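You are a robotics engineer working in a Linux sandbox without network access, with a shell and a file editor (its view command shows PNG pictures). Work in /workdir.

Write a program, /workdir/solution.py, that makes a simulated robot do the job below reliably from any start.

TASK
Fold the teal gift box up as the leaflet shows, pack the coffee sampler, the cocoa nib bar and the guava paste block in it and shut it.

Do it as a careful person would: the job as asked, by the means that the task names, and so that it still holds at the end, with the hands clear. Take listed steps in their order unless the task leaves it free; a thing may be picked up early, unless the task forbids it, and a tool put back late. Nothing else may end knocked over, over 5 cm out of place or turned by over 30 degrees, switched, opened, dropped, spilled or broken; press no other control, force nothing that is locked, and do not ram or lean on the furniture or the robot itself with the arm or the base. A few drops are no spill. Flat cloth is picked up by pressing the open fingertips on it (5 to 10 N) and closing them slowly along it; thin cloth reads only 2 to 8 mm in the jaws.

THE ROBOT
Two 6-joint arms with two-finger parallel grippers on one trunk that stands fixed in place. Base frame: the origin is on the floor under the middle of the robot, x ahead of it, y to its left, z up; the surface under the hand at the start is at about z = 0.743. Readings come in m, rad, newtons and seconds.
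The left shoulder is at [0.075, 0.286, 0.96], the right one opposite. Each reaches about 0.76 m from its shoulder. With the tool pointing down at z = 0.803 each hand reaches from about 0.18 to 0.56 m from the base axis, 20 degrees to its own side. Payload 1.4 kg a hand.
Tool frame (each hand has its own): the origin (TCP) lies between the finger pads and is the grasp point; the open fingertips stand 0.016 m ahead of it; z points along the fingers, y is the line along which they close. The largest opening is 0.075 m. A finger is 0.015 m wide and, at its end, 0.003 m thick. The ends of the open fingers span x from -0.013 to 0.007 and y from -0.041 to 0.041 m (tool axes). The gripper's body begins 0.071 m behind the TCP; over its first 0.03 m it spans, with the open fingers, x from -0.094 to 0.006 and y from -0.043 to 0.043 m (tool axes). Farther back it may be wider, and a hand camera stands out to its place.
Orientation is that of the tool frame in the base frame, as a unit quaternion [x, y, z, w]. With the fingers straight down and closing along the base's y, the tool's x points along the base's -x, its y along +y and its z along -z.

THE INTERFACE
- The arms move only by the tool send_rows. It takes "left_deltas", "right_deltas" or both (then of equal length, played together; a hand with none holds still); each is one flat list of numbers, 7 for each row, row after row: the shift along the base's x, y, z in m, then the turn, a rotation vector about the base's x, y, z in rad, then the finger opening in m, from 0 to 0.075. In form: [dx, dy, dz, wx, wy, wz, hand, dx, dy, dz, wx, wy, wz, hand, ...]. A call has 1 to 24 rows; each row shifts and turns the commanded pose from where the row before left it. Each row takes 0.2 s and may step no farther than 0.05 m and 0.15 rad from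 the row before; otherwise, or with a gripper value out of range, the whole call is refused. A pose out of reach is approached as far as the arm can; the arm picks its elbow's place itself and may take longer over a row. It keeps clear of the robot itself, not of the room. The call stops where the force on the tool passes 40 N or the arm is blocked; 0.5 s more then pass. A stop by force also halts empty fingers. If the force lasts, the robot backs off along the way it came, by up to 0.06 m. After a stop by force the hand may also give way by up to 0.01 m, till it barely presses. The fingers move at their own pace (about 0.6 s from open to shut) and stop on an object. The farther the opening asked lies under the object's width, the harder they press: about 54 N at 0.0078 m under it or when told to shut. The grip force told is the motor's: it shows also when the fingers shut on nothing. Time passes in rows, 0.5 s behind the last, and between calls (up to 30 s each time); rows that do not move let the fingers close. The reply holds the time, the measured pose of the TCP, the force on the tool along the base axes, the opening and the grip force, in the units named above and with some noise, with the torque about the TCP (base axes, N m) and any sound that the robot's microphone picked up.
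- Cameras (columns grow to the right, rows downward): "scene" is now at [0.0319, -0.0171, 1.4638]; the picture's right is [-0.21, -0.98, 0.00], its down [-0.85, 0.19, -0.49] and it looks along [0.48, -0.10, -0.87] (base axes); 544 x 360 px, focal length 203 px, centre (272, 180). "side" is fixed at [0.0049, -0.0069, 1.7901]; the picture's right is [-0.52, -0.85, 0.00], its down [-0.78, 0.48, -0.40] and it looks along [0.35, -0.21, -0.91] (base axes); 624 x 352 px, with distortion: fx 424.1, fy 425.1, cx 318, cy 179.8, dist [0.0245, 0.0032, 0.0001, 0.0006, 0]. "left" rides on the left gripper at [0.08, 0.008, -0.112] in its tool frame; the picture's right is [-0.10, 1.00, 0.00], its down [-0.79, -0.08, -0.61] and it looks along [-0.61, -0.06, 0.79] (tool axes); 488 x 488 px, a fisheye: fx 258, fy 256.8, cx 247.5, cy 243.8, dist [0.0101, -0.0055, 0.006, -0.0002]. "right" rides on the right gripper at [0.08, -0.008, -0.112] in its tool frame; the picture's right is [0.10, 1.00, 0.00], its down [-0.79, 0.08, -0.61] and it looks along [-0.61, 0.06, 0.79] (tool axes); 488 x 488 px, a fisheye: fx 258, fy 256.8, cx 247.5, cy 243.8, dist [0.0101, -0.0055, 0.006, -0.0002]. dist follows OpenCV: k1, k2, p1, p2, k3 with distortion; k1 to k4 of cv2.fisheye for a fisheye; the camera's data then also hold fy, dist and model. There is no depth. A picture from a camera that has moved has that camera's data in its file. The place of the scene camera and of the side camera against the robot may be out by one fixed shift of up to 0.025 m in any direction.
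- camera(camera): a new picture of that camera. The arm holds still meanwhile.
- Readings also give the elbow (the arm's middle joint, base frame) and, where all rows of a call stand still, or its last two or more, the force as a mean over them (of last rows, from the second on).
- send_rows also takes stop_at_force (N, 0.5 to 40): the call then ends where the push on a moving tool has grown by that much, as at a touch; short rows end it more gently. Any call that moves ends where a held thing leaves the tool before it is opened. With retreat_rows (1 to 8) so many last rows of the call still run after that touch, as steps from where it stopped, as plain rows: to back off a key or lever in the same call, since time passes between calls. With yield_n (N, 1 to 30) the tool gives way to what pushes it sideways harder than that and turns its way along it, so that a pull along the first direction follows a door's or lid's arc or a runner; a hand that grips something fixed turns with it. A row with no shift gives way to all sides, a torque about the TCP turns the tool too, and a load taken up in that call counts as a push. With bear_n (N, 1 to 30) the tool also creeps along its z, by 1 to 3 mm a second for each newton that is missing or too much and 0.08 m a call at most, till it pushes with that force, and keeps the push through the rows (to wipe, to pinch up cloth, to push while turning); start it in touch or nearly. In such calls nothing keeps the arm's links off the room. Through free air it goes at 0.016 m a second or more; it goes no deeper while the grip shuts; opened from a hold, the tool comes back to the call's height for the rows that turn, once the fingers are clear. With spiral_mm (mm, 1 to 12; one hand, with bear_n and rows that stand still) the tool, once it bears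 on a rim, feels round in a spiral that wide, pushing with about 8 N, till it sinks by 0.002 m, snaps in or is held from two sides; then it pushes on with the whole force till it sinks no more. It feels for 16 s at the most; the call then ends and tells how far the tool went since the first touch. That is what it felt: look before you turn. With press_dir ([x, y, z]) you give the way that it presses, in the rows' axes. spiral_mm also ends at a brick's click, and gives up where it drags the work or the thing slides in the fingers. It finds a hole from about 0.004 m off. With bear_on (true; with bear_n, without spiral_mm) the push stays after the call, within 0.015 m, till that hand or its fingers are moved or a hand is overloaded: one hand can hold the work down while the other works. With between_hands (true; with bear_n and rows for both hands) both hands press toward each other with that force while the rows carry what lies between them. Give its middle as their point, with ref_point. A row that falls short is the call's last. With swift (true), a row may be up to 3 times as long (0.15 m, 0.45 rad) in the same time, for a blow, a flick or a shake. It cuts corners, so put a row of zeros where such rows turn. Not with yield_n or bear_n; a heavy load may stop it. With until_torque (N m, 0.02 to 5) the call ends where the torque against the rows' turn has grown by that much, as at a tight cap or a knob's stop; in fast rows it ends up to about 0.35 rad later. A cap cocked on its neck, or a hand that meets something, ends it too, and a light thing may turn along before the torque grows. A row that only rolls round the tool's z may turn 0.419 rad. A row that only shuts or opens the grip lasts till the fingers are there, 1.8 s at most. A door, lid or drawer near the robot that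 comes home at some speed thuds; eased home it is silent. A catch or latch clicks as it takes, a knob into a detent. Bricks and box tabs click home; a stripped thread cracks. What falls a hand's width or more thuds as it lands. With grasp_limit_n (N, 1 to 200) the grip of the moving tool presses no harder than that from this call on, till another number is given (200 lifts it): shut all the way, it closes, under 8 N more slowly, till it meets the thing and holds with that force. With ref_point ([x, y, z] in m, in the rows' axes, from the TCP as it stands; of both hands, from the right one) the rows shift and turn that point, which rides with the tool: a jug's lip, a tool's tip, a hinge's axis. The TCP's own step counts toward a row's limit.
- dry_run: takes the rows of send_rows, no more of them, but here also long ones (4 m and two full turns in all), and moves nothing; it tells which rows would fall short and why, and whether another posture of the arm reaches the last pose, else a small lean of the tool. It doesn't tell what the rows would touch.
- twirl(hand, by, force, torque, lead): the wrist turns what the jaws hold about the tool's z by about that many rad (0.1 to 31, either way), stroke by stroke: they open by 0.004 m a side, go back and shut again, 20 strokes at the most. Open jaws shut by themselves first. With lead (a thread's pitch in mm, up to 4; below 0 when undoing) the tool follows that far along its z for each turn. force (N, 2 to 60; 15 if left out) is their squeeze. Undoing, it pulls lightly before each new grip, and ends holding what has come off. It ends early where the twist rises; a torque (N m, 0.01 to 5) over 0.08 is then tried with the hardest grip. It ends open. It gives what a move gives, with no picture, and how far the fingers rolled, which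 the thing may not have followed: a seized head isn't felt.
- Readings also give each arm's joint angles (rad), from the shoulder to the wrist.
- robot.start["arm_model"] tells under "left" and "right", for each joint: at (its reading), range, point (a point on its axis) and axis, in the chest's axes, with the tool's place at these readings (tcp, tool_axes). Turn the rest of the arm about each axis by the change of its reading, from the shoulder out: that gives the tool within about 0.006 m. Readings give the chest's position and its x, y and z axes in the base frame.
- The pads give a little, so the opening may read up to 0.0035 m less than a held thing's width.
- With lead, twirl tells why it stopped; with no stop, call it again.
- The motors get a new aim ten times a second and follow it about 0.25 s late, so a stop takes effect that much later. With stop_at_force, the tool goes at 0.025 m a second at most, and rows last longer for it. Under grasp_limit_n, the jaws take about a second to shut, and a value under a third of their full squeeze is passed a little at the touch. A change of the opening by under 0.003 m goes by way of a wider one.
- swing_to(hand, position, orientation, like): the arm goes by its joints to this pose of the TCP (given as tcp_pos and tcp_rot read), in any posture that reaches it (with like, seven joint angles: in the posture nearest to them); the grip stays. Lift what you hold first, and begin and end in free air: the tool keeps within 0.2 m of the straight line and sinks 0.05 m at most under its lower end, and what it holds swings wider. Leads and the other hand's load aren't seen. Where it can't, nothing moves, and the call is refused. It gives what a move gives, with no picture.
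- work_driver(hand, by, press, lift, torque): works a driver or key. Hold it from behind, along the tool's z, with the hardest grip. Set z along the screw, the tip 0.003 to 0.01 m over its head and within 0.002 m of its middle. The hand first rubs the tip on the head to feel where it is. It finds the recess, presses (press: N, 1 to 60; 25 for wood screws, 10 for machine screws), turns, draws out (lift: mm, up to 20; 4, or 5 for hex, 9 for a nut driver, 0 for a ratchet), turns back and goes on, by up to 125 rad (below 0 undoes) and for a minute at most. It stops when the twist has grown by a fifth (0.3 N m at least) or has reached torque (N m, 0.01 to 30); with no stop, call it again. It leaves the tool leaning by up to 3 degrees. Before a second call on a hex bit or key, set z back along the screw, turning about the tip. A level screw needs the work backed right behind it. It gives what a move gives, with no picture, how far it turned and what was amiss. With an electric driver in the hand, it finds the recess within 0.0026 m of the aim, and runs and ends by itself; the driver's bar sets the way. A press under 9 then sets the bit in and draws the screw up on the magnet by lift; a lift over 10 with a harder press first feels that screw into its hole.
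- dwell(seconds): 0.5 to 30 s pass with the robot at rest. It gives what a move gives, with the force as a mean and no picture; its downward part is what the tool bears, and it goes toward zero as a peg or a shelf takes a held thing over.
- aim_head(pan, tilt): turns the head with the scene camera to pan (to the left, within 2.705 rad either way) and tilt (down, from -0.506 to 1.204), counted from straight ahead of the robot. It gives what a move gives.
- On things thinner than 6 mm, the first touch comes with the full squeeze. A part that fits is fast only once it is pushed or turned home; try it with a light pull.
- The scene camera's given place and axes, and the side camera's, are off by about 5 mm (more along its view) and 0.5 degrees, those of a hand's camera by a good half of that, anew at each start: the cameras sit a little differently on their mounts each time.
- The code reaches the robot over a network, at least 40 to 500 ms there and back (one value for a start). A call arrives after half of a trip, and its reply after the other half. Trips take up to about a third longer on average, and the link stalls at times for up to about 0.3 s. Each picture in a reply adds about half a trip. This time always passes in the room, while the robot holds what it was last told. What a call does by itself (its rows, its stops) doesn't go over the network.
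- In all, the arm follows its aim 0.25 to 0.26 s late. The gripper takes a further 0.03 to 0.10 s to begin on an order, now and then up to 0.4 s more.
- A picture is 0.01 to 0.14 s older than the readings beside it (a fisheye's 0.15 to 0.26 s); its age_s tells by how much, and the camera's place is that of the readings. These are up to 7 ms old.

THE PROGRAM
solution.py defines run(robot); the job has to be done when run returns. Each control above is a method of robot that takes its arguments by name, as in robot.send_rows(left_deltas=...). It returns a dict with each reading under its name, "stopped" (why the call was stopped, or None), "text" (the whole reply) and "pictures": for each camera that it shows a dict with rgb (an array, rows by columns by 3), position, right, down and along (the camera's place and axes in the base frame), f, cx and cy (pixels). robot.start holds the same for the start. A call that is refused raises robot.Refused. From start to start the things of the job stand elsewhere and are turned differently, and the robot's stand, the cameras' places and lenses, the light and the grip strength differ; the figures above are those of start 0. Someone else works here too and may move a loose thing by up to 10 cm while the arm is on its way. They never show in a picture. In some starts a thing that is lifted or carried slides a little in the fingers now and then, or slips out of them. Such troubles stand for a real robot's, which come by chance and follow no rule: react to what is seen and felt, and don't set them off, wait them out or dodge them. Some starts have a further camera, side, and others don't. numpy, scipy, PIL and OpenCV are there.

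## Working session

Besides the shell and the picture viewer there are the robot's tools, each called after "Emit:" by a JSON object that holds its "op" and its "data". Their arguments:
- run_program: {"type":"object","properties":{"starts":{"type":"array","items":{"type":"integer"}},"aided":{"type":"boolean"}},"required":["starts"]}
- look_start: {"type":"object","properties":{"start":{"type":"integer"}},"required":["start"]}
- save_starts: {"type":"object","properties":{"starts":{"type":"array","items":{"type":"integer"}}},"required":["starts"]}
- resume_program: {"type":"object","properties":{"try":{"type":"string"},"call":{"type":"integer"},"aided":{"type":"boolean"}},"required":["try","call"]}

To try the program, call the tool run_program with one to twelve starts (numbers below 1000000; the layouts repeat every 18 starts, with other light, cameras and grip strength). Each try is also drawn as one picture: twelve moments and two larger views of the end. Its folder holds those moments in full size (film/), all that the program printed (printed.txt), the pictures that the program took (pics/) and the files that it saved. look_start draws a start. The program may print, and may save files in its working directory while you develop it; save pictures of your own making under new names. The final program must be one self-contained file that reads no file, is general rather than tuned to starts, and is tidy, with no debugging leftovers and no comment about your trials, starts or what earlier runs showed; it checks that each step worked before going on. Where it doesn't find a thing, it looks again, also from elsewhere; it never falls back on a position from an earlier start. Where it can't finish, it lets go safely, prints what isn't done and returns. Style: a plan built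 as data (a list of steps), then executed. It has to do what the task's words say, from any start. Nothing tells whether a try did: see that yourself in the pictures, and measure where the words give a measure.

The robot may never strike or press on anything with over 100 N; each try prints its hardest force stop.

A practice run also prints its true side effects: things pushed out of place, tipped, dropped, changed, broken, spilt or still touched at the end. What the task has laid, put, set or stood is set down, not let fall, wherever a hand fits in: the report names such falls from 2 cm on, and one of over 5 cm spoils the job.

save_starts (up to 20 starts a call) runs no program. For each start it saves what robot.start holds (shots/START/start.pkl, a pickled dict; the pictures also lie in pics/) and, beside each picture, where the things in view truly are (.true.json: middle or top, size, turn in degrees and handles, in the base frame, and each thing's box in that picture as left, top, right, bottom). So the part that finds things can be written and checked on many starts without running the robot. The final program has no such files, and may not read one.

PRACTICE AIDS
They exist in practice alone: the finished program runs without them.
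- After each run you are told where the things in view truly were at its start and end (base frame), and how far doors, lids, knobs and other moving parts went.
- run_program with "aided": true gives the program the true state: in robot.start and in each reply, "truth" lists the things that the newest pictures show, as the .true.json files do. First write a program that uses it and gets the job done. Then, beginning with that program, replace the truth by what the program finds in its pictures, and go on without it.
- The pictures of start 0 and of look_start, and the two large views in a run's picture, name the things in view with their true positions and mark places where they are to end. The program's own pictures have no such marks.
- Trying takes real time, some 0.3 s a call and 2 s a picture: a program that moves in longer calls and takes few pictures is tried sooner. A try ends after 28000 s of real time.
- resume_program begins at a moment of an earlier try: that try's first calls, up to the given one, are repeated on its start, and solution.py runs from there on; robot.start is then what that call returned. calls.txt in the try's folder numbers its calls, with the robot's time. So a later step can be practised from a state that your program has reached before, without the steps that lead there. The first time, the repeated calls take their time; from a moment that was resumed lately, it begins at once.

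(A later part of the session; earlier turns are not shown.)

```bash
cd /workdir/src; cat a_core.py c_job.py e_plan.py
```

```text
import re
from collections import namedtuple
from functools import partial
from itertools import product

import cv2
import numpy as np
from scipy.spatial.transform import Rotation

# Lengths are in mm and the angles of poses and creases in degrees, except inside the arm model.
HANDS = ('left', 'right')
SIDE = {'left': -1, 'right': 1}
OTHER = {'left': 'right', 'right': 'left'}
TABLE = 743.0


class Trouble(Exception):
    """A step did not work out."""


# ---------------------------------------------------------------- rotations

def turn(w):
    return cv2.Rodrigues(np.asarray(w, float))[0]


def turn_of(R):
    return Rotation.from_matrix(R).as_rotvec()


def rot_x(deg):
    return turn([np.radians(deg), 0, 0])


def rot_y(deg):
    return turn([0, np.radians(deg), 0])


def rot_z(deg):
    return turn([0, 0, np.radians(deg)])


def wrap(deg):
    return (deg + 180) % 360 - 180


def sin(deg):
    return np.sin(np.radians(deg))


def cos(deg):
    return np.cos(np.radians(deg))


def ramp(x, xs, **lists):
    return {key: np.interp(x, xs, ys) for key, ys in lists.items()}


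# ---------------------------------------------------------------- the arms

DOWN = np.diag([-1.0, 1, -1])
FLANGE = np.array([[0, 0, 1.0], [0, 1, 0], [-1, 0, 0]])
UPPER_ARM, FOREARM, WRIST = 264.0, np.array([245.0, 0, 60]), 74.1
TCP = np.array([44, 0, 166.3])
LIMITS = np.array([[-2.58, 3.02], [-1.535, 2.059], [0.035, 3.054],
                   [-1.535, 1.535], [0.035, 3.106], [-2.059, 2.059]])
STIFFNESS = np.array([80, 80, 80, 10, 10, 10]) * 1e3      # N mm / rad
STICTION = np.array([4, 12, 9, 7, 7, 4]) * 1e-3           # rad


def arm_foot(hand):
    return np.array([60, -300 * SIDE[hand], 960.0])


def forward(hand, q):
    """The tool's place and axes, and a point and the axis of each joint."""
    s, foot = SIDE[hand], arm_foot(hand)
    R1 = turn([0, 0, s * q[0]])
    shoulder = foot + 20 * R1[:, 0]
    R2 = R1 @ turn([0, q[1], 0])
    elbow = shoulder + UPPER_ARM * R2[:, 2]
    R3 = R2 @ turn([0, q[2] - np.pi / 2, 0])
    bend = elbow + R3 @ FOREARM
    R4 = R3 @ turn([0, q[3], 0])
    wrist = bend + WRIST * R4[:, 0]
    R5 = R4 @ turn([0, 0, -s * (q[4] - np.pi / 2)])
    R = R5 @ turn([s * q[5], 0, 0]) @ FLANGE
    points = np.array([foot, shoulder, elbow, bend, wrist, wrist])
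    axes = np.array([[0, 0, s], R1[:, 1], R1[:, 1], R1[:, 1], -s * R4[:, 2], s * R5[:, 0]])
    return wrist + R @ TCP, R, points, axes


def inverse(hand, p, R):
    """Joint angles for a tool pose, and how far they are from the nearest limit."""
    s = SIDE[hand]
    wrist = p - R @ TCP - arm_foot(hand)
    bearing = np.arctan2(wrist[1], wrist[0])
    R1 = turn([0, 0, bearing])
    z = R1.T @ R[:, 2]
    swing = np.arcsin(np.clip(z[1], -1, 1))
    pitch = np.arctan2(-z[2], z[0])
    pitch += 2 * np.pi * (pitch < -1.5)
    u = np.hypot(wrist[0], wrist[1]) - 20 - WRIST * np.cos(pitch)
    v = wrist[2] + WRIST * np.sin(pitch)
    fore = np.linalg.norm(FOREARM)
    c = (u * u + v * v - UPPER_ARM ** 2 - fore ** 2) / (2 * UPPER_ARM * fore)
    e = np.arccos(np.clip(c, -1, 1))
    q2 = np.arctan2(u, v) - np.arctan2(fore * np.sin(e), UPPER_ARM + fore * np.cos(e))
    q3 = e + np.arctan2(FOREARM[2], FOREARM[0])
    rest = (R1 @ turn([0, pitch, 0]) @ turn([0, 0, swing])).T @ R @ FLANGE.T
    q = np.array([s * bearing, q2, q3, pitch - q2 - q3 + np.pi / 2, np.pi / 2 - s * swing,
                  s * np.arctan2(rest[2, 1], rest[1, 1])])
    return q, min((q - LIMITS[:, 0]).min(), (LIMITS[:, 1] - q).min(), 3 * (1 - c))


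def weight_torques(hand, q):
    """Rough torques (N m) of the arm's own weight about its joints."""
    p, R, points, axes = forward(hand, q)
    lumps = [((points[1] + points[2]) / 2, 1.0, 1), (points[2], 0.4, 1), ((points[2] + points[3]) / 2, 0.7, 2),
             (points[3], 0.4, 2), (points[4], 0.4, 3), (p - R @ [30, 0, 110], 0.7, 5)]
    return sum((np.cross(at - points, [0, 0, -9.81e-3 * kg]) * axes).sum(1) * (np.arange(6) <= last)
               for at, kg, last in lumps)


# The parts of an arm's error vector, with their usual values and spreads.
ZEROS, SAG, FOOT_SHIFT, FOOT_TILT, EYE_SHIFT, EYE_TILT = (slice(a, b) for a, b in (
    (0, 6), (6, 9), (9, 12), (12, 15), (15, 18), (18, 21)))
SCALE = 21
ARM_USUAL = np.r_[[0] * 6, [0.0015] * 3, [0] * 3, 0, -0.01, 0, [0] * 6, -0.007]
ARM_SPREAD = np.r_[[0.012] * 3, 0.035, 0.035, 0.06, [0.001] * 3, [6] * 3, [0.008] * 3, [2.5] * 3, [0.005] * 3, 0.004]


def joint_errors(errors, torques):
    return errors[ZEROS] + np.r_[0, errors[SAG] * torques[1:4], 0, 0]


def true_pose(hand, q, errors, torques):
    p, R = forward(hand, q + joint_errors(errors, torques))[:2]
    tilt, foot = turn(errors[FOOT_TILT]), arm_foot(hand)
    return tilt @ (p - foot) * (1 + errors[SCALE]) + foot + errors[FOOT_SHIFT], tilt @ R


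def joints_for(hand, p, R, errors):
    """The joint readings at which the tool truly has this pose, and their margin to the limits."""
    tilt, foot = turn(errors[FOOT_TILT]), arm_foot(hand)
    q, margin = inverse(hand, tilt.T @ (p - foot - errors[FOOT_SHIFT]) / (1 + errors[SCALE]) + foot, tilt.T @ R)
    q = q - joint_errors(errors, weight_torques(hand, q))
    return q, min(margin + 0.05, (q - LIMITS[:, 0]).min(), (LIMITS[:, 1] - q).min())


# A waypoint: the TCP's place and axes, the opening, the force to exert and its point in tool axes.
Way = namedtuple('Way', 'p R grip push point', defaults=(np.zeros(3), np.zeros(3)))


def fingertip(opening, finger):
    """A fingertip in tool axes; finger is +1 or -1 along the tool's y, or 0 for the middle."""
    return np.array([-2.5, finger * opening / 2, 16])


PALM = np.array([0, 0, -71.0])

# The corners of a hand's camera, body and wrist, in tool axes.
HAND_CORNERS = np.array([(x, s * y, z) for x, y, z in ((106, 25, -100), (106, 25, -140), (-94, 43, -60), (-94, 43, -100),
                                                       (6, 43, -70), (-84, 40, -180), (-4, 40, -180)) for s in (1, -1)])


def room_to_stand(way):
    """How far the hand stays in front of the robot's own stand."""
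    x, _, z = (way.p + HAND_CORNERS @ way.R.T).T
    return (x - np.interp(z, [930, 1000], [160, 140])).min()


class Arms:
    """Moves the hands through waypoints, allowing for the arms' errors, stiction and softness."""

    def __init__(self, robot):
        self.robot = robot
        self.reply = dict(robot.start)
        self.errors = {h: ARM_USUAL for h in HANDS}
        self.sent, self.joints, self.slack, self.way = {}, {}, {}, {}
        self.trim = {h: np.zeros(3) for h in HANDS}
        self.heard = 0
        for h in HANDS:
            self.restart(h, min(self.opening(h), 75))

    def reading(self, hand):
        return (np.array(self.reply[hand + '_tcp_pos']) * 1e3,
                Rotation.from_quat(self.reply[hand + '_tcp_rot']).as_matrix())

    def opening(self, hand):
        return self.reply[hand + '_grip_width'] * 1e3

    def pose(self, hand):
        q = inverse(hand, *self.reading(hand))[0]
        return true_pose(hand, q, self.errors[hand], weight_torques(hand, q))

    def restart(self, hand, grip):
        self.sent[hand] = self.reading(hand)
        self.joints[hand] = inverse(hand, *self.sent[hand])[0]
        self.slack[hand] = np.zeros(6)
        self.way[hand] = Way(*self.pose(hand), grip)

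    def margin(self, hand, *ways):
        """How far the joints stay from their limits at these waypoints, and the hand from the stand (rad or dm)."""
        return min(min(joints_for(hand, way.p, way.R, self.errors[hand])[1], room_to_stand(way) / 100) for way in ways)

    def eased(self, hand, way):
        """A waypoint, with the hand tilted a little about its fingertip if that brings it within reach."""
        for _ in range(6):
            if self.margin(hand, way) > 0.03:
                break
            tilts = [turn(0.035 * sign * axis) @ way.R for axis in np.eye(3) for sign in (1, -1)]
            way = max((way._replace(R=R, p=way.p + (way.R - R) @ way.point) for R in tilts), key=partial(self.margin, hand))
        return way

    def rows(self, hand, ways):
        (p, R), rows = self.sent[hand], []
        for way in ways:
            self.trim[hand] *= np.exp(-np.linalg.norm(way.p - self.way[hand].p) / 150)
            self.way[hand] = way
            q = joints_for(hand, way.p + self.trim[hand], way.R, self.errors[hand])[0]
            self.slack[hand] = np.clip(self.slack[hand] + 10 * (q - self.joints[hand]), -STICTION, STICTION)
            self.joints[hand] = q
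            tcp, axes_now, points, axes = forward(hand, q)
            give = np.cross(axes, tcp + axes_now @ way.point - points) @ way.push / STIFFNESS
            aim = np.clip(q + self.slack[hand] + give, LIMITS[:, 0] + 0.01, LIMITS[:, 1] - 0.01)
            p_next, R_next = forward(hand, aim)[:2]
            shift, spin = p_next - p, turn_of(R_next @ R.T)
            share = min(1, 49 / (np.linalg.norm(shift) + 1e-9), 0.149 / (np.linalg.norm(spin) + 1e-9))
            rows += [*(shift * share / 1e3), *(spin * share), np.clip(way.grip, 0, 75) / 1e3]
            p, R = p + shift * share, turn(spin * share) @ R
        self.sent[hand] = (p, R)
        return [float(x) for x in rows]

    def move(self, paths, step=30, carrying=False, **options):
        """Plays {hand: waypoints}, the hands' n-th waypoints together."""
        dense = {h: [self.way[h]] for h in paths}
        for i in range(max(map(len, paths.values()))):
            ends = {h: (dense[h][-1], self.eased(h, path[min(i, len(path) - 1)])) for h, path in paths.items()}
            n = 1 + int(max(max(np.linalg.norm(b.p - a.p) / step, np.linalg.norm(turn_of(b.R @ a.R.T)) / min(0.11, step / 150),
                                np.linalg.norm(b.push - a.push) / 8) for a, b in ends.values()))
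            for h, (a, b) in ends.items():
                spin = turn_of(b.R @ a.R.T)
                dense[h] += [Way(a.p + (b.p - a.p) * t, turn(spin * t) @ a.R, b.grip,
                                 a.push + (b.push - a.push) * t, a.point + (b.point - a.point) * t)
                             for t in np.arange(1, n + 1) / n]
        for h in paths:
            note_margin(self, h, dense[h][1:])  #D
            if self.margin(h, *dense[h][1:]) < min(self.margin(h, dense[h][0]), 0) - 0.03:
                raise Trouble(f'the {h} hand cannot reach')
        dense = {h: ways[1:] for h, ways in dense.items()}
        while dense[h]:
            self.reply = self.robot.send_rows(**{h + '_deltas': self.rows(h, dense[h][:24]) for h in dense}, **options)
            self.heard += self.reply['text'].count('click')
            stop, done = self.reply['stopped'], 24
            short = [h for h in dense if h + ' hand out of reach' in self.reply['text']]
            if stop or short:
                dense = {**{h: [self.way[h]] * len(dense[[*dense][0]]) for h in HANDS}, **dense}
                for h in HANDS if stop else short:
                    self.restart(h, self.way[h].grip)
                if stop and (carrying or 'left the tool' not in stop):
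                    raise Trouble(stop)
                if stop:
                    done = int(re.search(r'stopped in row (\d+)', self.reply['text'])[1])
                elif any(np.linalg.norm(self.miss(h, dense[h][:24][-1])) > 25 for h in short):
                    raise Trouble(f'the {short[0]} hand fell short')
            dense = {h: ways[done:] for h, ways in dense.items()}

    def swing(self, goals, **options):
        """Takes {hand: waypoint} through free air, turning each joint evenly."""
        paths = {}
        for h, goal in goals.items():
            first, last = (joints_for(h, way.p, way.R, self.errors[h])[0] for way in (self.way[h], self.eased(h, goal)))
            paths[h] = [Way(*true_pose(h, q, self.errors[h], weight_torques(h, q)), goal.grip)
                        for q in np.linspace(first, last, 5)[1:-1]] + [goal]
        self.move(paths, step=45, **options)

    def miss(self, hand, way):
        """From where a waypoint's fingertip is to where it should be."""
        p, R = self.pose(hand)
        return way.p + way.R @ way.point - p - R @ way.point

    def correct(self, *hands, most=15):
        """Adds what the hands now miss their waypoints by to their later aims."""
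        for h in hands:
            self.trim[h] = np.clip(self.trim[h] + self.miss(h, self.way[h]), -most, most)

    def forget(self):
        for h in HANDS:
            self.trim[h] = np.zeros(3)

    def settle(self, *hands, within=1.5, most=15):
        """Aims further until the hands have got to their last waypoints."""
        for _ in range(3):
            if max(np.linalg.norm(self.miss(h, self.way[h])) for h in hands) < within:
                break
            self.correct(*hands, most=most)
            self.move({h: [self.way[h]] for h in hands})

    def wait(self, seconds):
        self.reply = self.robot.dwell(seconds=seconds)
        self.heard += self.reply['text'].count('click')


# ---------------------------------------------------------------- the job

def berth(x):
    """The place straight ahead at which the box faces the robot."""
    return np.array([x, 0, -90.0])


def offset(place, goal):
    return np.r_[goal[:2] - place[:2], wrap(goal[2] - place[2])]


def drawn_back(way, mm):
    return way._replace(p=way.p - way.R[:, 2] * mm, push=np.zeros(3))


class Job:
    """What is known about the things on the table, and moves in the box's terms."""

    def __init__(self, robot):
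        self.robot = robot
        self.arms = Arms(robot)
        self.sight = Sight(self.arms)
        self.goods = {}             # where each good was last seen: x, y and turn
        self.table_views = []
        self.leaflet = None         # how far ahead it stands
        self.measured = False
        self.clicked = set()        # the sides whose tabs are home
        self.packed = set()

    def way(self, hand, X, Y, Z, lean=0, roll=0, nod=0, yaw=0, gap=0, finger=0, push=(0, 0, 0), grip=None,
            place=None, floor=0):
        """A waypoint for a fingertip in the box's frame, with X counted towards the hand's own side.

        At roll 0 the fingers close along X, at roll 90 along Y; finger +1 is the outer or the far one.
        With lean the wrist goes to the hand's own side, with nod away from the lid.
        """
        s = SIDE[hand]
        origin, B = frame(self.sight.place if place is None else place)
        R = B @ rot_z(s * yaw) @ rot_x(nod) @ rot_y(s * lean) @ rot_z(90 + s * roll) @ DOWN
        point = fingertip(gap, -s * finger)
        p = origin + B @ [s * X, Y, Z] - R @ point
        lowest = p[2] + R[2] @ fingertip(0, 0) - np.abs(R[2, :2]) @ [6.5, gap / 2 + 2]
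        p[2] += max(TABLE + floor - lowest, 0)
        return Way(p, R, gap if grip is None else grip, B @ np.multiply(push, [s, 1, 1]), point)

    def behind(self, hand, panel, spot, folds, force=0, off=4.5, **how):
        """A waypoint for a fingertip on the outer face of a panel, at a spot of the flat blank, pushing it."""
        mirror = np.array([SIDE[hand], 1, 1])
        R, t = folded({**self.sight.folds, **folds})[panel]
        return self.way(hand, *(mirror * (R @ (mirror * [*spot, -off]) + t)), push=mirror * R[:, 2] * force, **how)

    def tip(self, hand, finger=0):
        """Where a fingertip is, in the terms of way()."""
        s = SIDE[hand]
        (origin, B), (p, R) = frame(self.sight.place), self.arms.pose(hand)
        return B.T @ (p + R @ fingertip(self.arms.opening(hand), -s * finger) - origin) * [s, 1, 1]

    def go(self, hand, *ways, **options):
        self.arms.move({hand: ways}, **options)

    def both(self, at, *specs, **options):
        """Both hands through the waypoints at(hand, *spec)."""
        self.arms.move({h: [at(h, *spec) for spec in specs] for h in HANDS}, **options)

    def hover(self, hands, X=270, Y=-30, Z=180, **how):
        """Swings open hands to a pose in the air beside the box."""
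        x, y, _ = self.sight.place
        place = (np.clip(x, 330, 430), np.clip(y, -50, 50), -90)
        self.arms.swing({h: self.way(h, X, Y, Z, **{'gap': 75, 'place': place, 'roll': 20, **how}) for h in hands})

    def let_go(self):
        """Opens the hands where they are and takes them back, up and out of the work, each as far as it can go."""
        arms = self.arms
        arms.forget()
        for h in HANDS:
            arms.restart(h, min(arms.opening(h) + 28, 75))
        for leg, h in product(('open', 'back', 'up', 'out', 'rest'), HANDS):
            way = arms.way[h]
            low = way.p[2] < TABLE + 190
            shift = {'back': low * (np.array([0, 0, 20]) - 60 * way.R[:, 2]), 'up': [0, 0, max(TABLE + 170 - way.p[2], 0)],
                     'out': [0, -SIDE[h] * np.clip(250 + SIDE[h] * (way.p[1] - self.sight.place[1]), 0, 200), 0]}.get(leg, 0)
            goals = [way._replace(p=way.p + shift + [ahead, 0, 0]) for ahead in (0, 25, -25, 50, -50, 90, -90)]
            try:
                if leg == 'open':
                    self.go(h, *[way] * 4, grasp_limit_n=200)
                elif leg == 'rest':
                    self.hover([h], 300, -20, 170)
                else:
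                    self.go(h, max(goals, key=lambda goal: min(arms.margin(h, goal), 0.1)), step=20)
            except (Trouble, self.robot.Refused) as trouble:
                print(f'  trouble while letting go: {trouble}')

    def look(self, before, loose, spread):
        """Finds the box's shape anew, from what it is thought to be and from what it was before."""
        sight = self.sight
        if not self.measured:
            self.hover(HANDS, 300, -20, 170)
            self.find_blank()
            return
        self.hover(HANDS, 165, -10, 170, lean=25, roll=80)
        views = [sight.take(h) for h in HANDS]
        fast = {f'{h} {part}': 90 for h in self.clicked for part in ('outer', 'top', 'inner', 'front ear', 'back ear')}
        sight.expect(fast)
        self.hover(HANDS, 300, -20, 170)
        views.append(sight.take('scene'))
        for wider in (False, True):
            sight.doubt(30, 12, {name: 25 if wider or name in loose else spread for name in FOLDS if name not in fast})
            starts = [sight.shape.copy(), np.r_[before[:3], [fast.get(name, a) for name, a in zip(FOLDS, before[3:])]]]
            if wider:
                starts += [starts[0] + np.r_[80 * cos(a), 80 * sin(a), np.zeros(17)] for a in range(0, 360, 90)]
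            fits = sight.fit(views, sight.search(views, starts), (5, 4, 3, 3))
            compare(self)  #D
            if fits:
                return
        raise Trouble('the box is not to be made out')

    def find_blank(self):
        """Finds the flat blank anywhere on the table."""
        for pan in (0, 0.5, -0.5):
            self.robot.aim_head(pan=pan, tilt=1.05)
            view = self.sight.take('scene')
            match, self.sight.place[:] = search_blank(view)
            self.sight.doubt(25, 4, {})
            if match > 0.4 and self.sight.fit([view], self.sight.shape, (8, 8, 7, 7, 4, 3), learn=True):
                log('match', round(match, 2)); compare(self)  #D
                return view
        raise Trouble('the blank is not in sight')

    def calibrate(self, poses, place):
        """Learns the arms' errors from pictures of the flat blank, taken in various postures."""
        for at, how in poses:
            self.arms.move({h: [self.way(h, *at, gap=75, place=place, **how)] for h in HANDS}, step=45)
            for h in HANDS:
                ok = self.sight.fit([self.sight.take(h)], self.sight.shape, (35, 25, 15, 8, 5, 3, 3), learn=True)
                log('  cal', h, ok, self.sight.note)  #D

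    def spot(self, view, name, around, reach, in_box=False):
        """Notes a good's place if the view shows it there, and tells whether it does."""
        score, place = find_good(view, name, around, reach, in_box)
        log('  spot', name[:5], round(score, 2), place.round(), true_good(self, name))  #D
        if score > 0.8:
            self.goods[name] = place
        return score > 0.8

    def survey(self, names):
        """Looks over the table from one pose after another, till these goods have been seen clearly."""
        best = dict.fromkeys(names, (0.8, None))
        self.table_views = []
        for X, Y, Z, roll in ((330, 30, 220, 80), (230, 0, 220, 80), (450, 30, 220, 80), (330, -60, 200, 0), (330, 120, 180, 20)):
            self.hover(HANDS, X, Y, Z, roll=roll, nod=8, place=berth(370))
            views = [self.sight.take(camera) for camera in (*HANDS, 'scene')]
            self.table_views += views
            for name, view in product(names, views):
                match = find_good(view, name, (420, view.at[1] * 0.8), 650 if view is views[2] else 380)
                best[name] = max(best[name], match, key=lambda match: match[0])
            log('survey', [(n[:5], round(s, 2), p is not None and p.round(), true_good(self, n)) for n, (s, p) in best.items()])  #D
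            if len(self.table_views) > 3 and all(score > 0.86 for score, _ in best.values()):
                break
        for name, (_, place) in best.items():
            self.goods.pop(name, None)
            if place is not None:
                self.goods[name] = place


# ---------------------------------------------------------------- the plan

HIGH_POSES = [((130, -20, 150), dict(lean=10)), ((110, 40, 110), dict(lean=25, roll=70))]
LOW_POSES = [((110, -40, 130), dict(lean=5)), ((170, 0, 50), dict(lean=-10)), ((90, -60, 60), dict(lean=20, roll=90)),
             ((120, 90, 60), dict(lean=35, nod=15))]


def get_bearings(job):
    """Finds the blank, the leaflet and the goods, and learns the arms' errors."""
    job.hover(HANDS, 290, 0, 200, roll=0, place=berth(300))
    job.find_blank()
    job.calibrate(HIGH_POSES + LOW_POSES[1:], berth(np.clip(job.sight.place[0], 320, 400)))
    gauge(job)  #D
    job.survey(list(GOODS))
    job.robot.aim_head(pan=0, tilt=1.05)
    job.leaflet = np.median([find_leaflet(view) for view in job.table_views[2::3] + [job.find_blank()]])
    log('leaflet', job.leaflet, [find_leaflet(view) for view in job.table_views])  #D


def slide_blank(job):
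    drag(job, next_stroke(job, job.sight.place))


def blank_in_place(job):
    return (np.abs(offset(job.sight.place, next_stroke(job, job.sight.place))) < [12, 20, 5]).all()


def take_measure(job):
    job.calibrate(LOW_POSES, berth(max(job.sight.place[0], 330)))
    gauge(job)  #D
    job.measured = True


def folds_over(angle, *names):
    return lambda job: all(job.sight.folds[name] > angle for name in names)


# A step: what it is for, its action, the test of its result, how often it may be tried, the creases that it
# changes (None: the box needs no new look) and where the box has to stand for it.
Step = namedtuple('Step', 'aim act done tries creases stand', defaults=(3, None, None))

# Where the box has to stand: its distance from the robot, and by how much its x, y and turn may be off.
FOR_FRONT, FOR_BACK = (372, (14, 25, 7)), (328, (32, 25, 7))
FOR_SIDES, FOR_LID = (415, (18, 25, 7)), (347, (14, 15, 5))
WINGS = ('left wing', 'right wing')

PLAN = [
    Step('find the things on the table', get_bearings, lambda job: job.leaflet and len(job.goods) == len(GOODS)),
    *[Step(f'lay the {name} ready', partial(set_aside, name=name), partial(lies_ready, name=name), 4) for name in GOODS],
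    Step('slide the blank in front of the robot', slide_blank, blank_in_place, 20, []),
    Step('measure the blank', take_measure, lambda job: job.measured),
    *[Step(f'start the {hand} side flap', partial(start_side_flap, hand=hand), folds_over(11, f'{hand} inner'), 8,
           [f'{hand} inner']) for hand in ('left', 'right')],
    Step('start the back wall', start_back, folds_over(20, 'back'), 12, ['back']),
    Step('start the front wall', start_front, folds_over(42, 'front'), 12, ['front'], FOR_FRONT),
    Step('fold the front wall up', front_wall, folds_over(76, 'front'), 3, ['front'], FOR_FRONT),
    Step('fold the back wall up', back_wall, folds_over(68, 'back'), 3, ['back', 'lid'], FOR_BACK),
    *[Step(f'fold the {hand} {wall} ear in', partial(fold, hand=hand), folds_over(70, f'{hand} {wall} ear'), 4,
           [f'{hand} {wall} ear', wall], FOR_SIDES) for wall, fold in (('back', back_ear), ('front', front_ear)) for hand in HANDS],
    *[Step(f'crease the {hand} side flap', partial(raise_side, hand=hand), folds_over(38, f'{hand} outer'), 4,
           [f'{hand} {part}' for part in ('outer', 'inner', 'front ear', 'back ear')], FOR_SIDES) for hand in HANDS],
    *[Step(f'roll the {hand} side wall over the ears', partial(side_wall, hand=hand), lambda job, hand=hand: hand in job.clicked, 3,
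           [f'{hand} {part}' for part in ('outer', 'top', 'inner')] + ['front', 'back'], FOR_SIDES) for hand in ('right', 'left')],
    *[Step(f'pack the {name}', partial(pack, name=name), lambda job, name=name: name in job.packed, 4, [],
           (385, (55, 35, 12))) for name in GOODS],
    Step('fold the tuck', fold_tuck, folds_over(62, 'tuck'), 3, ['tuck'], FOR_LID),
    Step('start the wings', start_wings, folds_over(35, *WINGS), 3, WINGS, FOR_LID),
    Step('fold the wings in', fold_wings, folds_over(86, *WINGS), 3, WINGS, FOR_LID),
    Step('shut the lid', shut, is_shut, 4, ['lid', 'tuck'], FOR_LID)]


def attempt(job, action, creases):
    """Runs an action, gets out of any trouble and looks at the box again."""
    before, spread = job.sight.shape.copy(), 3
    try:
        action(job)
    except (Trouble, job.robot.Refused) as trouble:
        print(f'  trouble: {trouble}')
        in_trouble(job, trouble)  #D
        job.let_go()
        spread = 12
    if creases is not None:
        job.look(before, creases, spread)


def bring_box(job, distance, leeway):
    """Moves the box until it stands square at this distance."""
    goal = berth(distance)
    for _ in range(3):
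        if (np.abs(offset(job.sight.place, goal)) < leeway).all():
            break
        log('-- bring', goal)  #D
        means = carry_by_front if job.sight.folds['front'] > 70 else drag
        attempt(job, partial(means, goal=goal), [])


def perform(job, step):
    for _ in range(step.tries):
        if step.done(job):
            break
        announce(job, step)  #D
        if step.stand:
            bring_box(job, *step.stand)
        attempt(job, step.act, step.creases)
    if not step.done(job):
        raise Trouble(f'it did not work in {step.tries} tries')


def run(robot):
    job = Job(robot)
    for index, step in enumerate(PLAN):
        try:
            perform(job, step)
        except Trouble as trouble:
            job.let_go()
            print(f'Stopped at "{step.aim}": {trouble}. Not done:', '; '.join(later.aim for later in PLAN[index:]))
            return
    print('The box is folded, packed and shut.')
```

Emit:
{"op": "resume_program", "data": {"try": "067_start27", "call": 650, "aided": true}}

```text
start 27: the program ran to its end; ended at 1359 s after 36 calls; force stops 0; side effects: none; picture: runs/068_start27/film.png
truly, at the start (base frame, m): teal gift box middle [0.366, -0.004, 0.744], turned -89.0 degrees; coffee sampler middle [0.4, 0.327, 0.753], turned 143.0 degrees; teal gift box inside top [0.37, -0.004, 0.746], turned -89.0 degrees; cocoa nib bar middle [0.624, 0.332, 0.751], turned 88.0 degrees; guava paste block middle [0.538, -0.268, 0.751], turned -2.0 degrees; teal gift box right front ear middle [0.276, -0.128, 0.744], turned to -0.0 degrees (shut 90.0, open 0.0); teal gift box front wall middle [0.273, -0.006, 0.744], turned to 0.0 degrees (shut 90.0, open 0.0); teal gift box right outer wall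 middle [0.369, -0.135, 0.744], turned to 0.0 degrees (shut 90.0, open 0.0); teal gift box right wall top middle [0.369, -0.171, 0.744], turned to 0.0 degrees (shut 90.0, open 0.0); teal gift box right inner wall middle [0.37, -0.206, 0.744], turned to 0.0 degrees (shut 90.0, open 0.0); teal gift box left front ear middle [0.272, 0.117, 0.744], turned to -0.0 degrees (shut 90.0, open 0.0); teal gift box right back ear middle [0.461, -0.125, 0.744], turned to 0.0 degrees (shut 90.0, open 0.0); teal gift box back wall middle [0.461, -0.002, 0.744], turned to -0.0 degrees (shut 90.0, open 0.0); teal gift box left outer wall middle [0.364, 0.127, 0.744], turned to 0.0 degrees (shut 90.0, open 0.0); teal gift box left wall top middle [0.364, 0.163, 0.744], turned to 0.0 degrees (shut 90.0, open 0.0); teal gift box left back ear middle [0.457, 0.12, 0.744], turned to 0.0 degrees (shut 90.0, open 0.0)
truly, at the end (base frame, m): teal gift box middle [0.296, -0.161, 0.744], turned -89.0 degrees; coffee sampler middle [0.3, -0.107, 0.756], turned 91.0 degrees; teal gift box inside top [0.3, -0.161, 0.746], turned -89.0 degrees; cocoa nib bar middle [0.307, -0.154, 0.754], turned 89.0 degrees; guava paste block middle [0.303, -0.214, 0.754], turned -92.0 degrees; teal gift box right wall top middle [0.297, -0.256, 0.81], turned to 80.4 degrees (shut 90.0, open 0.0); teal gift box right lid wing middle [0.292, -0.249, 0.806], turned to 88.6 degrees (shut 90.0, open 0.0); teal gift box right front ear middle [0.261, -0.257, 0.778], turned to 89.5 degrees (shut 90.0, open 0.0); teal gift box right outer wall middle [0.297, -0.26, 0.777], turned to 89.6 degrees (shut 90.0, open 0.0); teal gift box right inner wall middle [0.297, -0.252, 0.779], turned to 98.9 degrees (shut 90.0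, open 0.0); teal gift box tuck flap middle [0.239, -0.162, 0.82], turned to 99.4 degrees (shut 90.0, open 0.0); teal gift box lid middle [0.3, -0.161, 0.829], turned to 70.5 degrees (shut 90.0, open 0.0); teal gift box front wall middle [0.232, -0.162, 0.777], turned to 85.8 degrees (shut 90.0, open 0.0); teal gift box back wall middle [0.357, -0.16, 0.777], turned to 90.5 degrees (shut 90.0, open 0.0); teal gift box left lid wing middle [0.291, -0.076, 0.807], turned to 94.4 degrees (shut 90.0, open 0.0); teal gift box left wall top middle [0.295, -0.066, 0.81], turned to 89.3 degrees (shut 90.0, open 0.0)
truly, parts that move: teal gift box right front ear turns from 90 (shut) to 0 (open) degrees: -0 at the start, -0 to 89.5 on the way, 89.5 at the end; teal gift box front wall turns from 90 (shut) to 0 (open) degrees: 0 at the start, 0 to 91.2 on the way, 85.8 at the end; teal gift box right outer wall turns from 90 (shut) to 0 (open) degrees: 0 at the start, 0 to 89.7 on the way, 89.6 at the end; teal gift box right wall top turns from 90 (shut) to 0 (open) degrees: 0 at the start, 0 to 80.4 on the way, 80.4 at the end; teal gift box right inner wall turns from 90 (shut) to 0 (open) degrees: 0 at the start, 0 to 99 on the way, 98.9 at the end; teal gift box left front ear turns from 90 (shut) to 0 (open) degrees: -0 at the start, -0 to -0 on the way, -0 at the end; teal gift box right back ear turns from 90 (shut) to 0 (open) degrees: 0 at the start, 0 to 89.5 on the way, 89.5 at the end; teal gift box back wall turns from 90 (shut) to 0 (open) degrees: -0 at the start, -0 to 91.2 on the way, 90.5 at the end
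```

```bash
cd /workdir/src; cat d1_goods.py d3_lid.py
```

```text
# ---------------------------------------------------------------- handling the goods

# How a good is held: the hand, the turn of the grip against the good, and the hand's nod and lean.
Hold = namedtuple('Hold', 'hand twist nod lean')

# Each good's place across the box: where it is lowered, where it is set down, and its tilt on the way.
SLOTS = {'coffee sampler': (-42, -45, 9), 'cocoa nib bar': (16, 3, 0), 'guava paste block': (52, 50, -9)}


def at_good(job, name, hold, place, up=0, grip=75, tilt=0):
    """The waypoint at which a hand has a good that lies at this place, or so much above it."""
    width, _, height = GOODS[name].size
    lean = hold.lean + SIDE[hold.hand] * tilt
    Z = max(height - 13, 4) + abs(sin(lean)) * width / 2 + up
    return job.way(hold.hand, 0, -5 - max(up - 60, 0) * sin(hold.nod), Z, nod=hold.nod, lean=lean, grip=grip,
                   place=(*place[:2], place[2] + hold.twist))


def best_hold(job, name, nods, goal=None):
    """The most comfortable hold with which a good can be picked up, and set down lengthwise at a goal."""
    place, rated = job.goods[name], []
    hand = 'left' if place[1] > 0 else 'right'
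    for flip, skew, nod, lean in product((0, 180), (0, -12, 12, -24, 24), nods, (0,) if goal is None else (0, -8, 8, -15, 15)):
        hold = Hold(hand, flip + skew, nod, lean)
        spots = [place] if goal is None else [place, (*goal, -90 - hold.twist)]
        margin = job.arms.margin(hand, *[at_good(job, name, hold, spot, up) for spot in spots for up in (0, 55, 100)])
        if margin > 0.03:
            rated.append((min(margin, 0.25) - abs(skew) / 100 - abs(lean) / 100 - abs(nod - 25) / 600, hold))
    return max(rated, default=(0, None))[1]


def holds(job, name, hand):
    return abs(job.arms.opening(hand) + 1.5 - GOODS[name].size[0]) < 6


def pick(job, name, choose):
    """Picks a good up, looking again till it lies where the hand expects it."""
    for _ in range(4):
        if name not in job.goods:
            job.survey([name])
        hold = name in job.goods and choose()
        if not hold:
            raise Trouble(f'the {name} is out of sight or reach')
        place = job.goods[name]
        job.hover([OTHER[hold.hand]], 300, -20, 170)
        job.arms.swing({hold.hand: at_good(job, name, hold, place, 100)})
        if not job.spot(job.sight.take(hold.hand), name, place, 140):
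            del job.goods[name]
        elif np.abs(offset(place, job.goods[name])).max() < 20:
            break
    else:
        raise Trouble(f'the {name} was lost from sight')
    hand, at = hold.hand, partial(at_good, job, name, hold, job.goods[name])
    job.go(hand, at(40))
    job.arms.settle(hand, within=3)
    job.go(hand, at(3), step=12)
    job.go(hand, at())
    job.arms.settle(hand)
    job.go(hand, *[at(grip=0)] * 6, grasp_limit_n=30)
    rep(job, 'grip', hand)  #D
    if not holds(job, name, hand):
        raise Trouble(f'the hand missed the {name}')
    job.arms.trim[hand][:] = 0
    job.go(hand, at(35, 0), carrying=True)
    return hold


def in_the_way(job, spot):
    """Whether a good at this spot could be touched while the box is slid about and folded."""
    place = job.sight.place
    for _ in range(8):
        goal = next_stroke(job, place)
        for share in (0, 0.5, 1):
            origin, B = frame(place + offset(place, goal) * share)
            if np.linalg.norm(origin[:2] + CARD.points @ B[:2, :2].T - spot[:2], axis=1).min() < 70:
                return True
        place = goal
    return abs(spot[1]) < (340 if spot[0] < 600 else 230)


def free_spots(job, name):
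    """Spots of bare table beside the work, the best first."""
    x0, y0, _ = job.goods[name]
    u, v = np.meshgrid(np.arange(-60.0, 61, 6), np.arange(-48.0, 49, 6))
    wide = np.meshgrid(np.arange(200.0, 620, 6), np.arange(-560.0, 560, 6))
    bare = np.float32(np.max([table_map(view, *wide)[0] for view in job.table_views], 0))
    spots = []
    for x, y in product(range(320, 540, 30), np.sign(y0) * np.array([375, 410, 445, 480])):
        others = [place for other, place in job.goods.items() if other != name]
        if not in_the_way(job, (x, y)) and all(np.hypot(x - p[0], y - p[1]) > 108 for p in others):
            share = cv2.remap(bare, np.float32(x + u - 200) / 6, np.float32(y + v + 560) / 6, cv2.INTER_LINEAR)
            own = np.hypot(x + u - x0, y + v - y0) < 65
            if np.maximum(share, own).mean() > 0.96:
                spots.append((np.hypot(x - x0, y - y0) + 0.6 * abs(x - 400), (x, y)))
    return [spot for _, spot in sorted(spots)]


PACKING_NODS = (24, 29, 34, 40)


def lies_ready(job, name):
    return name in job.goods and not in_the_way(job, job.goods[name]) and bool(best_hold(job, name, PACKING_NODS))


def put_down(job, name, hold, place):
    hand, at = hold.hand, partial(at_good, job, name, hold, place)
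    job.arms.swing({hand: at(45, 0)}, carrying=True)
    job.go(hand, at(12, 0), at(0, 0), step=12, carrying=True)
    job.arms.settle(hand, within=2.5)
    job.go(hand, *[at(0)] * 4, at(40), at(100))
    del job.goods[name]
    job.spot(job.sight.take(hand), name, place, 140)


def set_aside(job, name):
    """Lays a good lengthwise beside the work."""
    chosen = {}

    def choose():
        for spot in free_spots(job, name)[:10]:
            chosen['spot'], hold = spot, best_hold(job, name, range(-30, 51, 10), spot)
            if hold:
                return hold

    hold = pick(job, name, choose)
    log('aside', hold, chosen)  #D
    put_down(job, name, hold, np.array([*chosen['spot'], -90 - hold.twist]))


def look_in(job, name, hand):
    """Looks into the box from above, and notes whether a good lies on its floor."""
    job.goods.pop(name, None)
    for X, Y, Z in ((10, -45, 150), (-25, -50, 175)):
        job.go(hand, job.way(hand, X, Y - 15, Z, nod=15, gap=75), job.way(hand, X, Y, Z, gap=75))
        if job.spot(job.sight.take(hand), name, job.sight.place, 70, in_box=True):
            shift = offset(job.sight.place, job.goods[name])
            middle = rot_z(-job.sight.place[2])[:2, :2] @ shift[:2]
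            if (np.abs(middle) + np.abs(rot_z(shift[2])[:2, :2]) @ GOODS[name].size[:2] / 2 < [92, 64]).all():
                job.packed.add(name)
            break
    job.hover([hand])


def pack(job, name):
    """Lays a good in its slot in the box."""
    if name in job.goods and not best_hold(job, name, PACKING_NODS):
        set_aside(job, name)
    hold = pick(job, name, lambda: best_hold(job, name, PACKING_NODS))
    hand, (entry, slot, tilt) = hold.hand, SLOTS[name]
    origin, B = frame(job.sight.place)

    def at(X, up, grip=0):
        place = np.r_[origin[:2] + B[:2, :2] @ [X, 9], job.sight.place[2] - hold.twist]
        return at_good(job, name, hold, place, up + 3, grip, tilt)

    job.arms.swing({hand: at(SIDE[hand] * 250, 45)}, carrying=True)
    job.go(hand, at(SIDE[hand] * 190, 90), carrying=True)
    job.go(hand, at(entry, 90), at(entry, 66), carrying=True)
    job.arms.settle(hand)
    rep(job, 'over', hand); snap(job, hand, 'over')  #D
    job.go(hand, at(entry, 27), step=15, carrying=True)
    job.arms.settle(hand)
    job.go(hand, at(entry, 4), at(slot, 2), at(slot, 0), step=8, carrying=True)
    rep(job, 'down', hand)  #D
    gap = GOODS[name].size[0] + 6
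    job.go(hand, *[at(slot, 0, gap)] * 3, at(slot + 27 * sin(tilt), 27, gap), step=10)
    job.go(hand, at(slot + 60 * sin(tilt), 107, gap))
    look_in(job, name, hand)


# ---------------------------------------------------------------- the lid

def flip(job, hands, roll):
    """Turns hands about their fingers, well clear of the lid."""
    job.hover(hands, 240, 0, 200, lean=50, nod=10, roll=roll)


def fold_tuck(job, top=130):
    """The left hand holds the lid and braces it while a fingertip of the right bends the tuck over."""
    def lid(out, grip, press=0):
        way = job.behind('left', 'lid', (58, 206), {}, off=0, lean=68, roll=-90, nod=job.sight.folds['back'] - 90, grip=grip)
        return drawn_back(way, out)._replace(push=np.array([0, 0, -press]))

    def at(a, force=0, off=5):
        how = ramp(a, [0, 30, 60, 90], lean=[60, 48, 36, 30], nod=[-6, 2, 8, 15], roll=[94, 96, 96, 90])
        return job.behind('right', 'tuck', (20, 290), {'tuck': a}, force, off, **how)

    def bend(*steps):
        ways = [at(a, force) for a, force in steps]
        braces = [hold._replace(push=hold.push - w.push, point=hold.R.T @ (w.p + w.R @ w.point - hold.p)) for w in ways]
        job.arms.move({'right': ways, 'left': braces}, step=10)

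    hold = lid(0, 0, 3)
    flip(job, ['left'], -65)
    job.go('left', lid(120, 75), lid(90, 75))
    job.arms.settle('left')
    job.go('left', lid(0, 75), step=15)
    job.arms.settle('left')
    job.go('left', *[lid(0, 0)] * 5, hold, grasp_limit_n=200)
    rep(job, 'lid', 'left')  #D
    job.go('right', job.way('right', 190, 40, 230, lean=55, roll=90), job.way('right', 125, 95, 230, lean=60, nod=-3, roll=92),
           at(-15, 0, 14))
    for a in np.linspace(0, top, 9)[1:]:
        bend(*[(b, 0.05 * (b + 18)) for b in (a - top / 16, a)])
        job.arms.correct(*HANDS, most=20)
    job.arms.settle(*HANDS, within=2, most=20)
    rep(job, 'top', 'right')  #D
    job.sight.expect({'tuck': 76})
    job.arms.wait(10)
    for h in HANDS:
        job.arms.trim[h] *= 0.3
    bend((top - 20, top * 0.025), (top * 0.7, top * 0.008), (top * 0.55, 0), (top * 0.42, 0))
    job.go('left', hold)
    job.go('right', job.way('right', 200, 30, 240, lean=50, roll=90), step=20)
    job.go('left', *[lid(0, 40)] * 3, lid(110, 40))
    flip(job, ['left'], -65)
    flip(job, ['left'], 60)


def start_wings(job, top=86):
    """Grips both wings and turns them as far as the wrists go."""
    def at(hand, a, grip, r=28):
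        return job.behind(hand, f'{hand} wing', (87.2 + r, 170 + (r - 28) * 0.35), {f'{hand} wing': a}, off=0,
                          lean=np.interp(a, [0, 85], [61, 71]), roll=90, yaw=-a, grip=grip)

    flip(job, HANDS, 90)
    job.both(at, (0, 60, 100), (0, 60, 70))
    job.arms.settle(*HANDS, within=3)
    job.both(at, (0, 60), step=15)
    job.both(at, *[(0, 0)] * 5, grasp_limit_n=200)
    job.both(at, *[(a, 0) for a in np.linspace(0, top, 6)], step=15)
    rep(job, 'top', 'right')  #D
    rest = 0.56 * top
    job.sight.expect({f'{h} wing': rest for h in HANDS})
    job.arms.wait(5)
    job.both(at, (top * 0.8, 0), (rest, 0), *[(rest, 30)] * 3, (rest, 30, 80), step=15)
    flip(job, HANDS, 90)


def fold_wings(job, top=156):
    """Pushes both wings in and squeezes them against the lid, so that they spring back to right angles."""
    def at(hand, a, force=0, gap=None, r=35, out=0, off=4):
        across = r * sin(a) - off * cos(a) + 1.5
        way = job.behind(hand, f'{hand} wing', (87.2 + r, 192), {f'{hand} wing': a}, 0, off, lean=64, roll=-90, finger=1,
                         gap=gap or across)
        inward = frame(job.sight.place)[1][:, 0] * -SIDE[hand]
        return way._replace(push=inward * force, p=way.p - inward * out)

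    now = min(job.sight.folds[f'{h} wing'] for h in HANDS)
    flip(job, HANDS, -65)
    job.both(at, (now, 0, 60, 44, 70), (now, 0, 60, 44, 22))
    job.arms.settle(*HANDS, within=2)
    for a, gap, r in ((66, 60, 43), (82, 60, 40), (98, 56, 37), (112, 50, 35)):
        job.both(at, (a, 0.07 * (a - now * 0.7), gap, r), step=10)
        job.arms.correct(*HANDS)
    job.both(at, *[(116, 5)] * 2, (128, 6))
    job.arms.correct(*HANDS)
    job.both(at, (135, 6), (145, 6), *[(top, 5, None, 35, 0, 1.5)] * 3, step=10, grasp_limit_n=200)
    job.arms.settle(*HANDS, within=3)
    rep(job, 'top', 'right', 1)  #D
    job.sight.expect({f'{h} wing': 92 for h in HANDS})
    job.arms.wait(10)
    job.arms.forget()
    job.both(at, (135,), (115, 0, 48), (95, 0, 58), (85, 0, 58), (85, 0, 58, 35, 80), step=15)
    flip(job, HANDS, -65)
    flip(job, HANDS, 60)


def shut(job, top=132):
    """Pinches the tuck towards the lid, lowers the lid till the tuck is inside and presses it home."""
    hand = 'right'

    def on(panel, spot, tilt, tuck):
        R, t = folded({**job.sight.folds, 'lid': tilt + 90 - job.sight.folds['back'], 'tuck': tuck})[panel]
        return (R @ [0, spot, -1.5] + t)[1:]

    def nip(tilt, tuck, press=0, r=34, wider=0, up=0):
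        """One fingertip on the tuck, the other behind the lid, which leans forward by tilt."""
        nod = max(tilt - 90 + tuck / 2, -20)
        Y, Z = on('tuck', 246.1 + r, tilt, tuck) + rot_z(nod)[:2, :2] @ [-wider / 2, up + 4]
        span = (r * sin(tuck) - 1.5 * cos(tuck) + 1.5) / cos(tilt - nod)
        return job.way(hand, 0, Y, Z, lean=42, roll=90, nod=nod, finger=-1, gap=span + wider, push=(0, 0, -press))

    def flat(tilt, nod, gap, press, up=0):
        Y, Z = on('lid', 246.1 - 28, tilt, 0)
        return job.way(hand, 0, Y, Z + 4 + up, lean=42, roll=90, nod=nod, finger=1, gap=gap, push=(0, 0, -press))

    now = job.sight.folds['tuck']
    first = np.clip(job.sight.folds['lid'] + job.sight.folds['back'] - 90, -3, 55)
    firm = np.interp(first, [10, 40], [1, 0.1])
    job.hover([OTHER[hand]], 300, -20, 170)
    job.go(hand, job.way(hand, 170, 25, 225, lean=42, roll=90, grip=60), nip(first, now, wider=20, up=24))
    job.arms.settle(hand)
    job.go(hand, nip(first, now, wider=20, up=2), nip(first, 95, 3 * firm, wider=8), nip(first, 108, 6 * firm, wider=2),
           nip(first, 122, 8 * firm), step=8)
    job.arms.correct(hand)
    job.go(hand, nip(first, 128, 8 * firm), *[nip(first, top, 7 * firm)] * 3, step=8)
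    rep(job, 'nipped', hand, -1)  #D
    job.sight.expect({'lid': 90, 'tuck': 91, 'back': 90})
    for tilt in [tilt for tilt in (15, 30, 45, 58, 68) if tilt > first] + [73]:
        job.arms.correct(hand, most=20)
        job.go(hand, nip(tilt, top, 4), step=8)
        rep(job, f'lid{tilt} {job.arms.miss(hand, job.arms.way[hand]).round()}', hand, -1)  #D
    job.arms.settle(hand, within=4, most=25)
    rep(job, f'low {job.arms.trim[hand].round()}', hand, -1)  #D
    job.arms.trim[hand] *= [0.5, 0.5, 0.8]
    job.go(hand, nip(74, 125, 3, 30), nip(75, 112, 2, 22), flat(76, 30, 34, 3), flat(78, 12, 60, 3), step=8)
    rep(job, 'off', hand, 1)  #D
    job.arms.forget()
    job.go(hand, flat(82, 12, 60, 7), flat(90, 12, 60, 12), flat(90, 12, 60, 17), step=8)
    rep(job, 'pressed', hand, 1)  #D
    job.arms.wait(10)
    job.go(hand, flat(90, 12, 60, 0, 4), flat(90, 12, 60, 0, 70), step=15)


def is_shut(job):
    folds = job.sight.folds
    return folds['lid'] + folds['back'] > 173 and folds['tuck'] > 75
```

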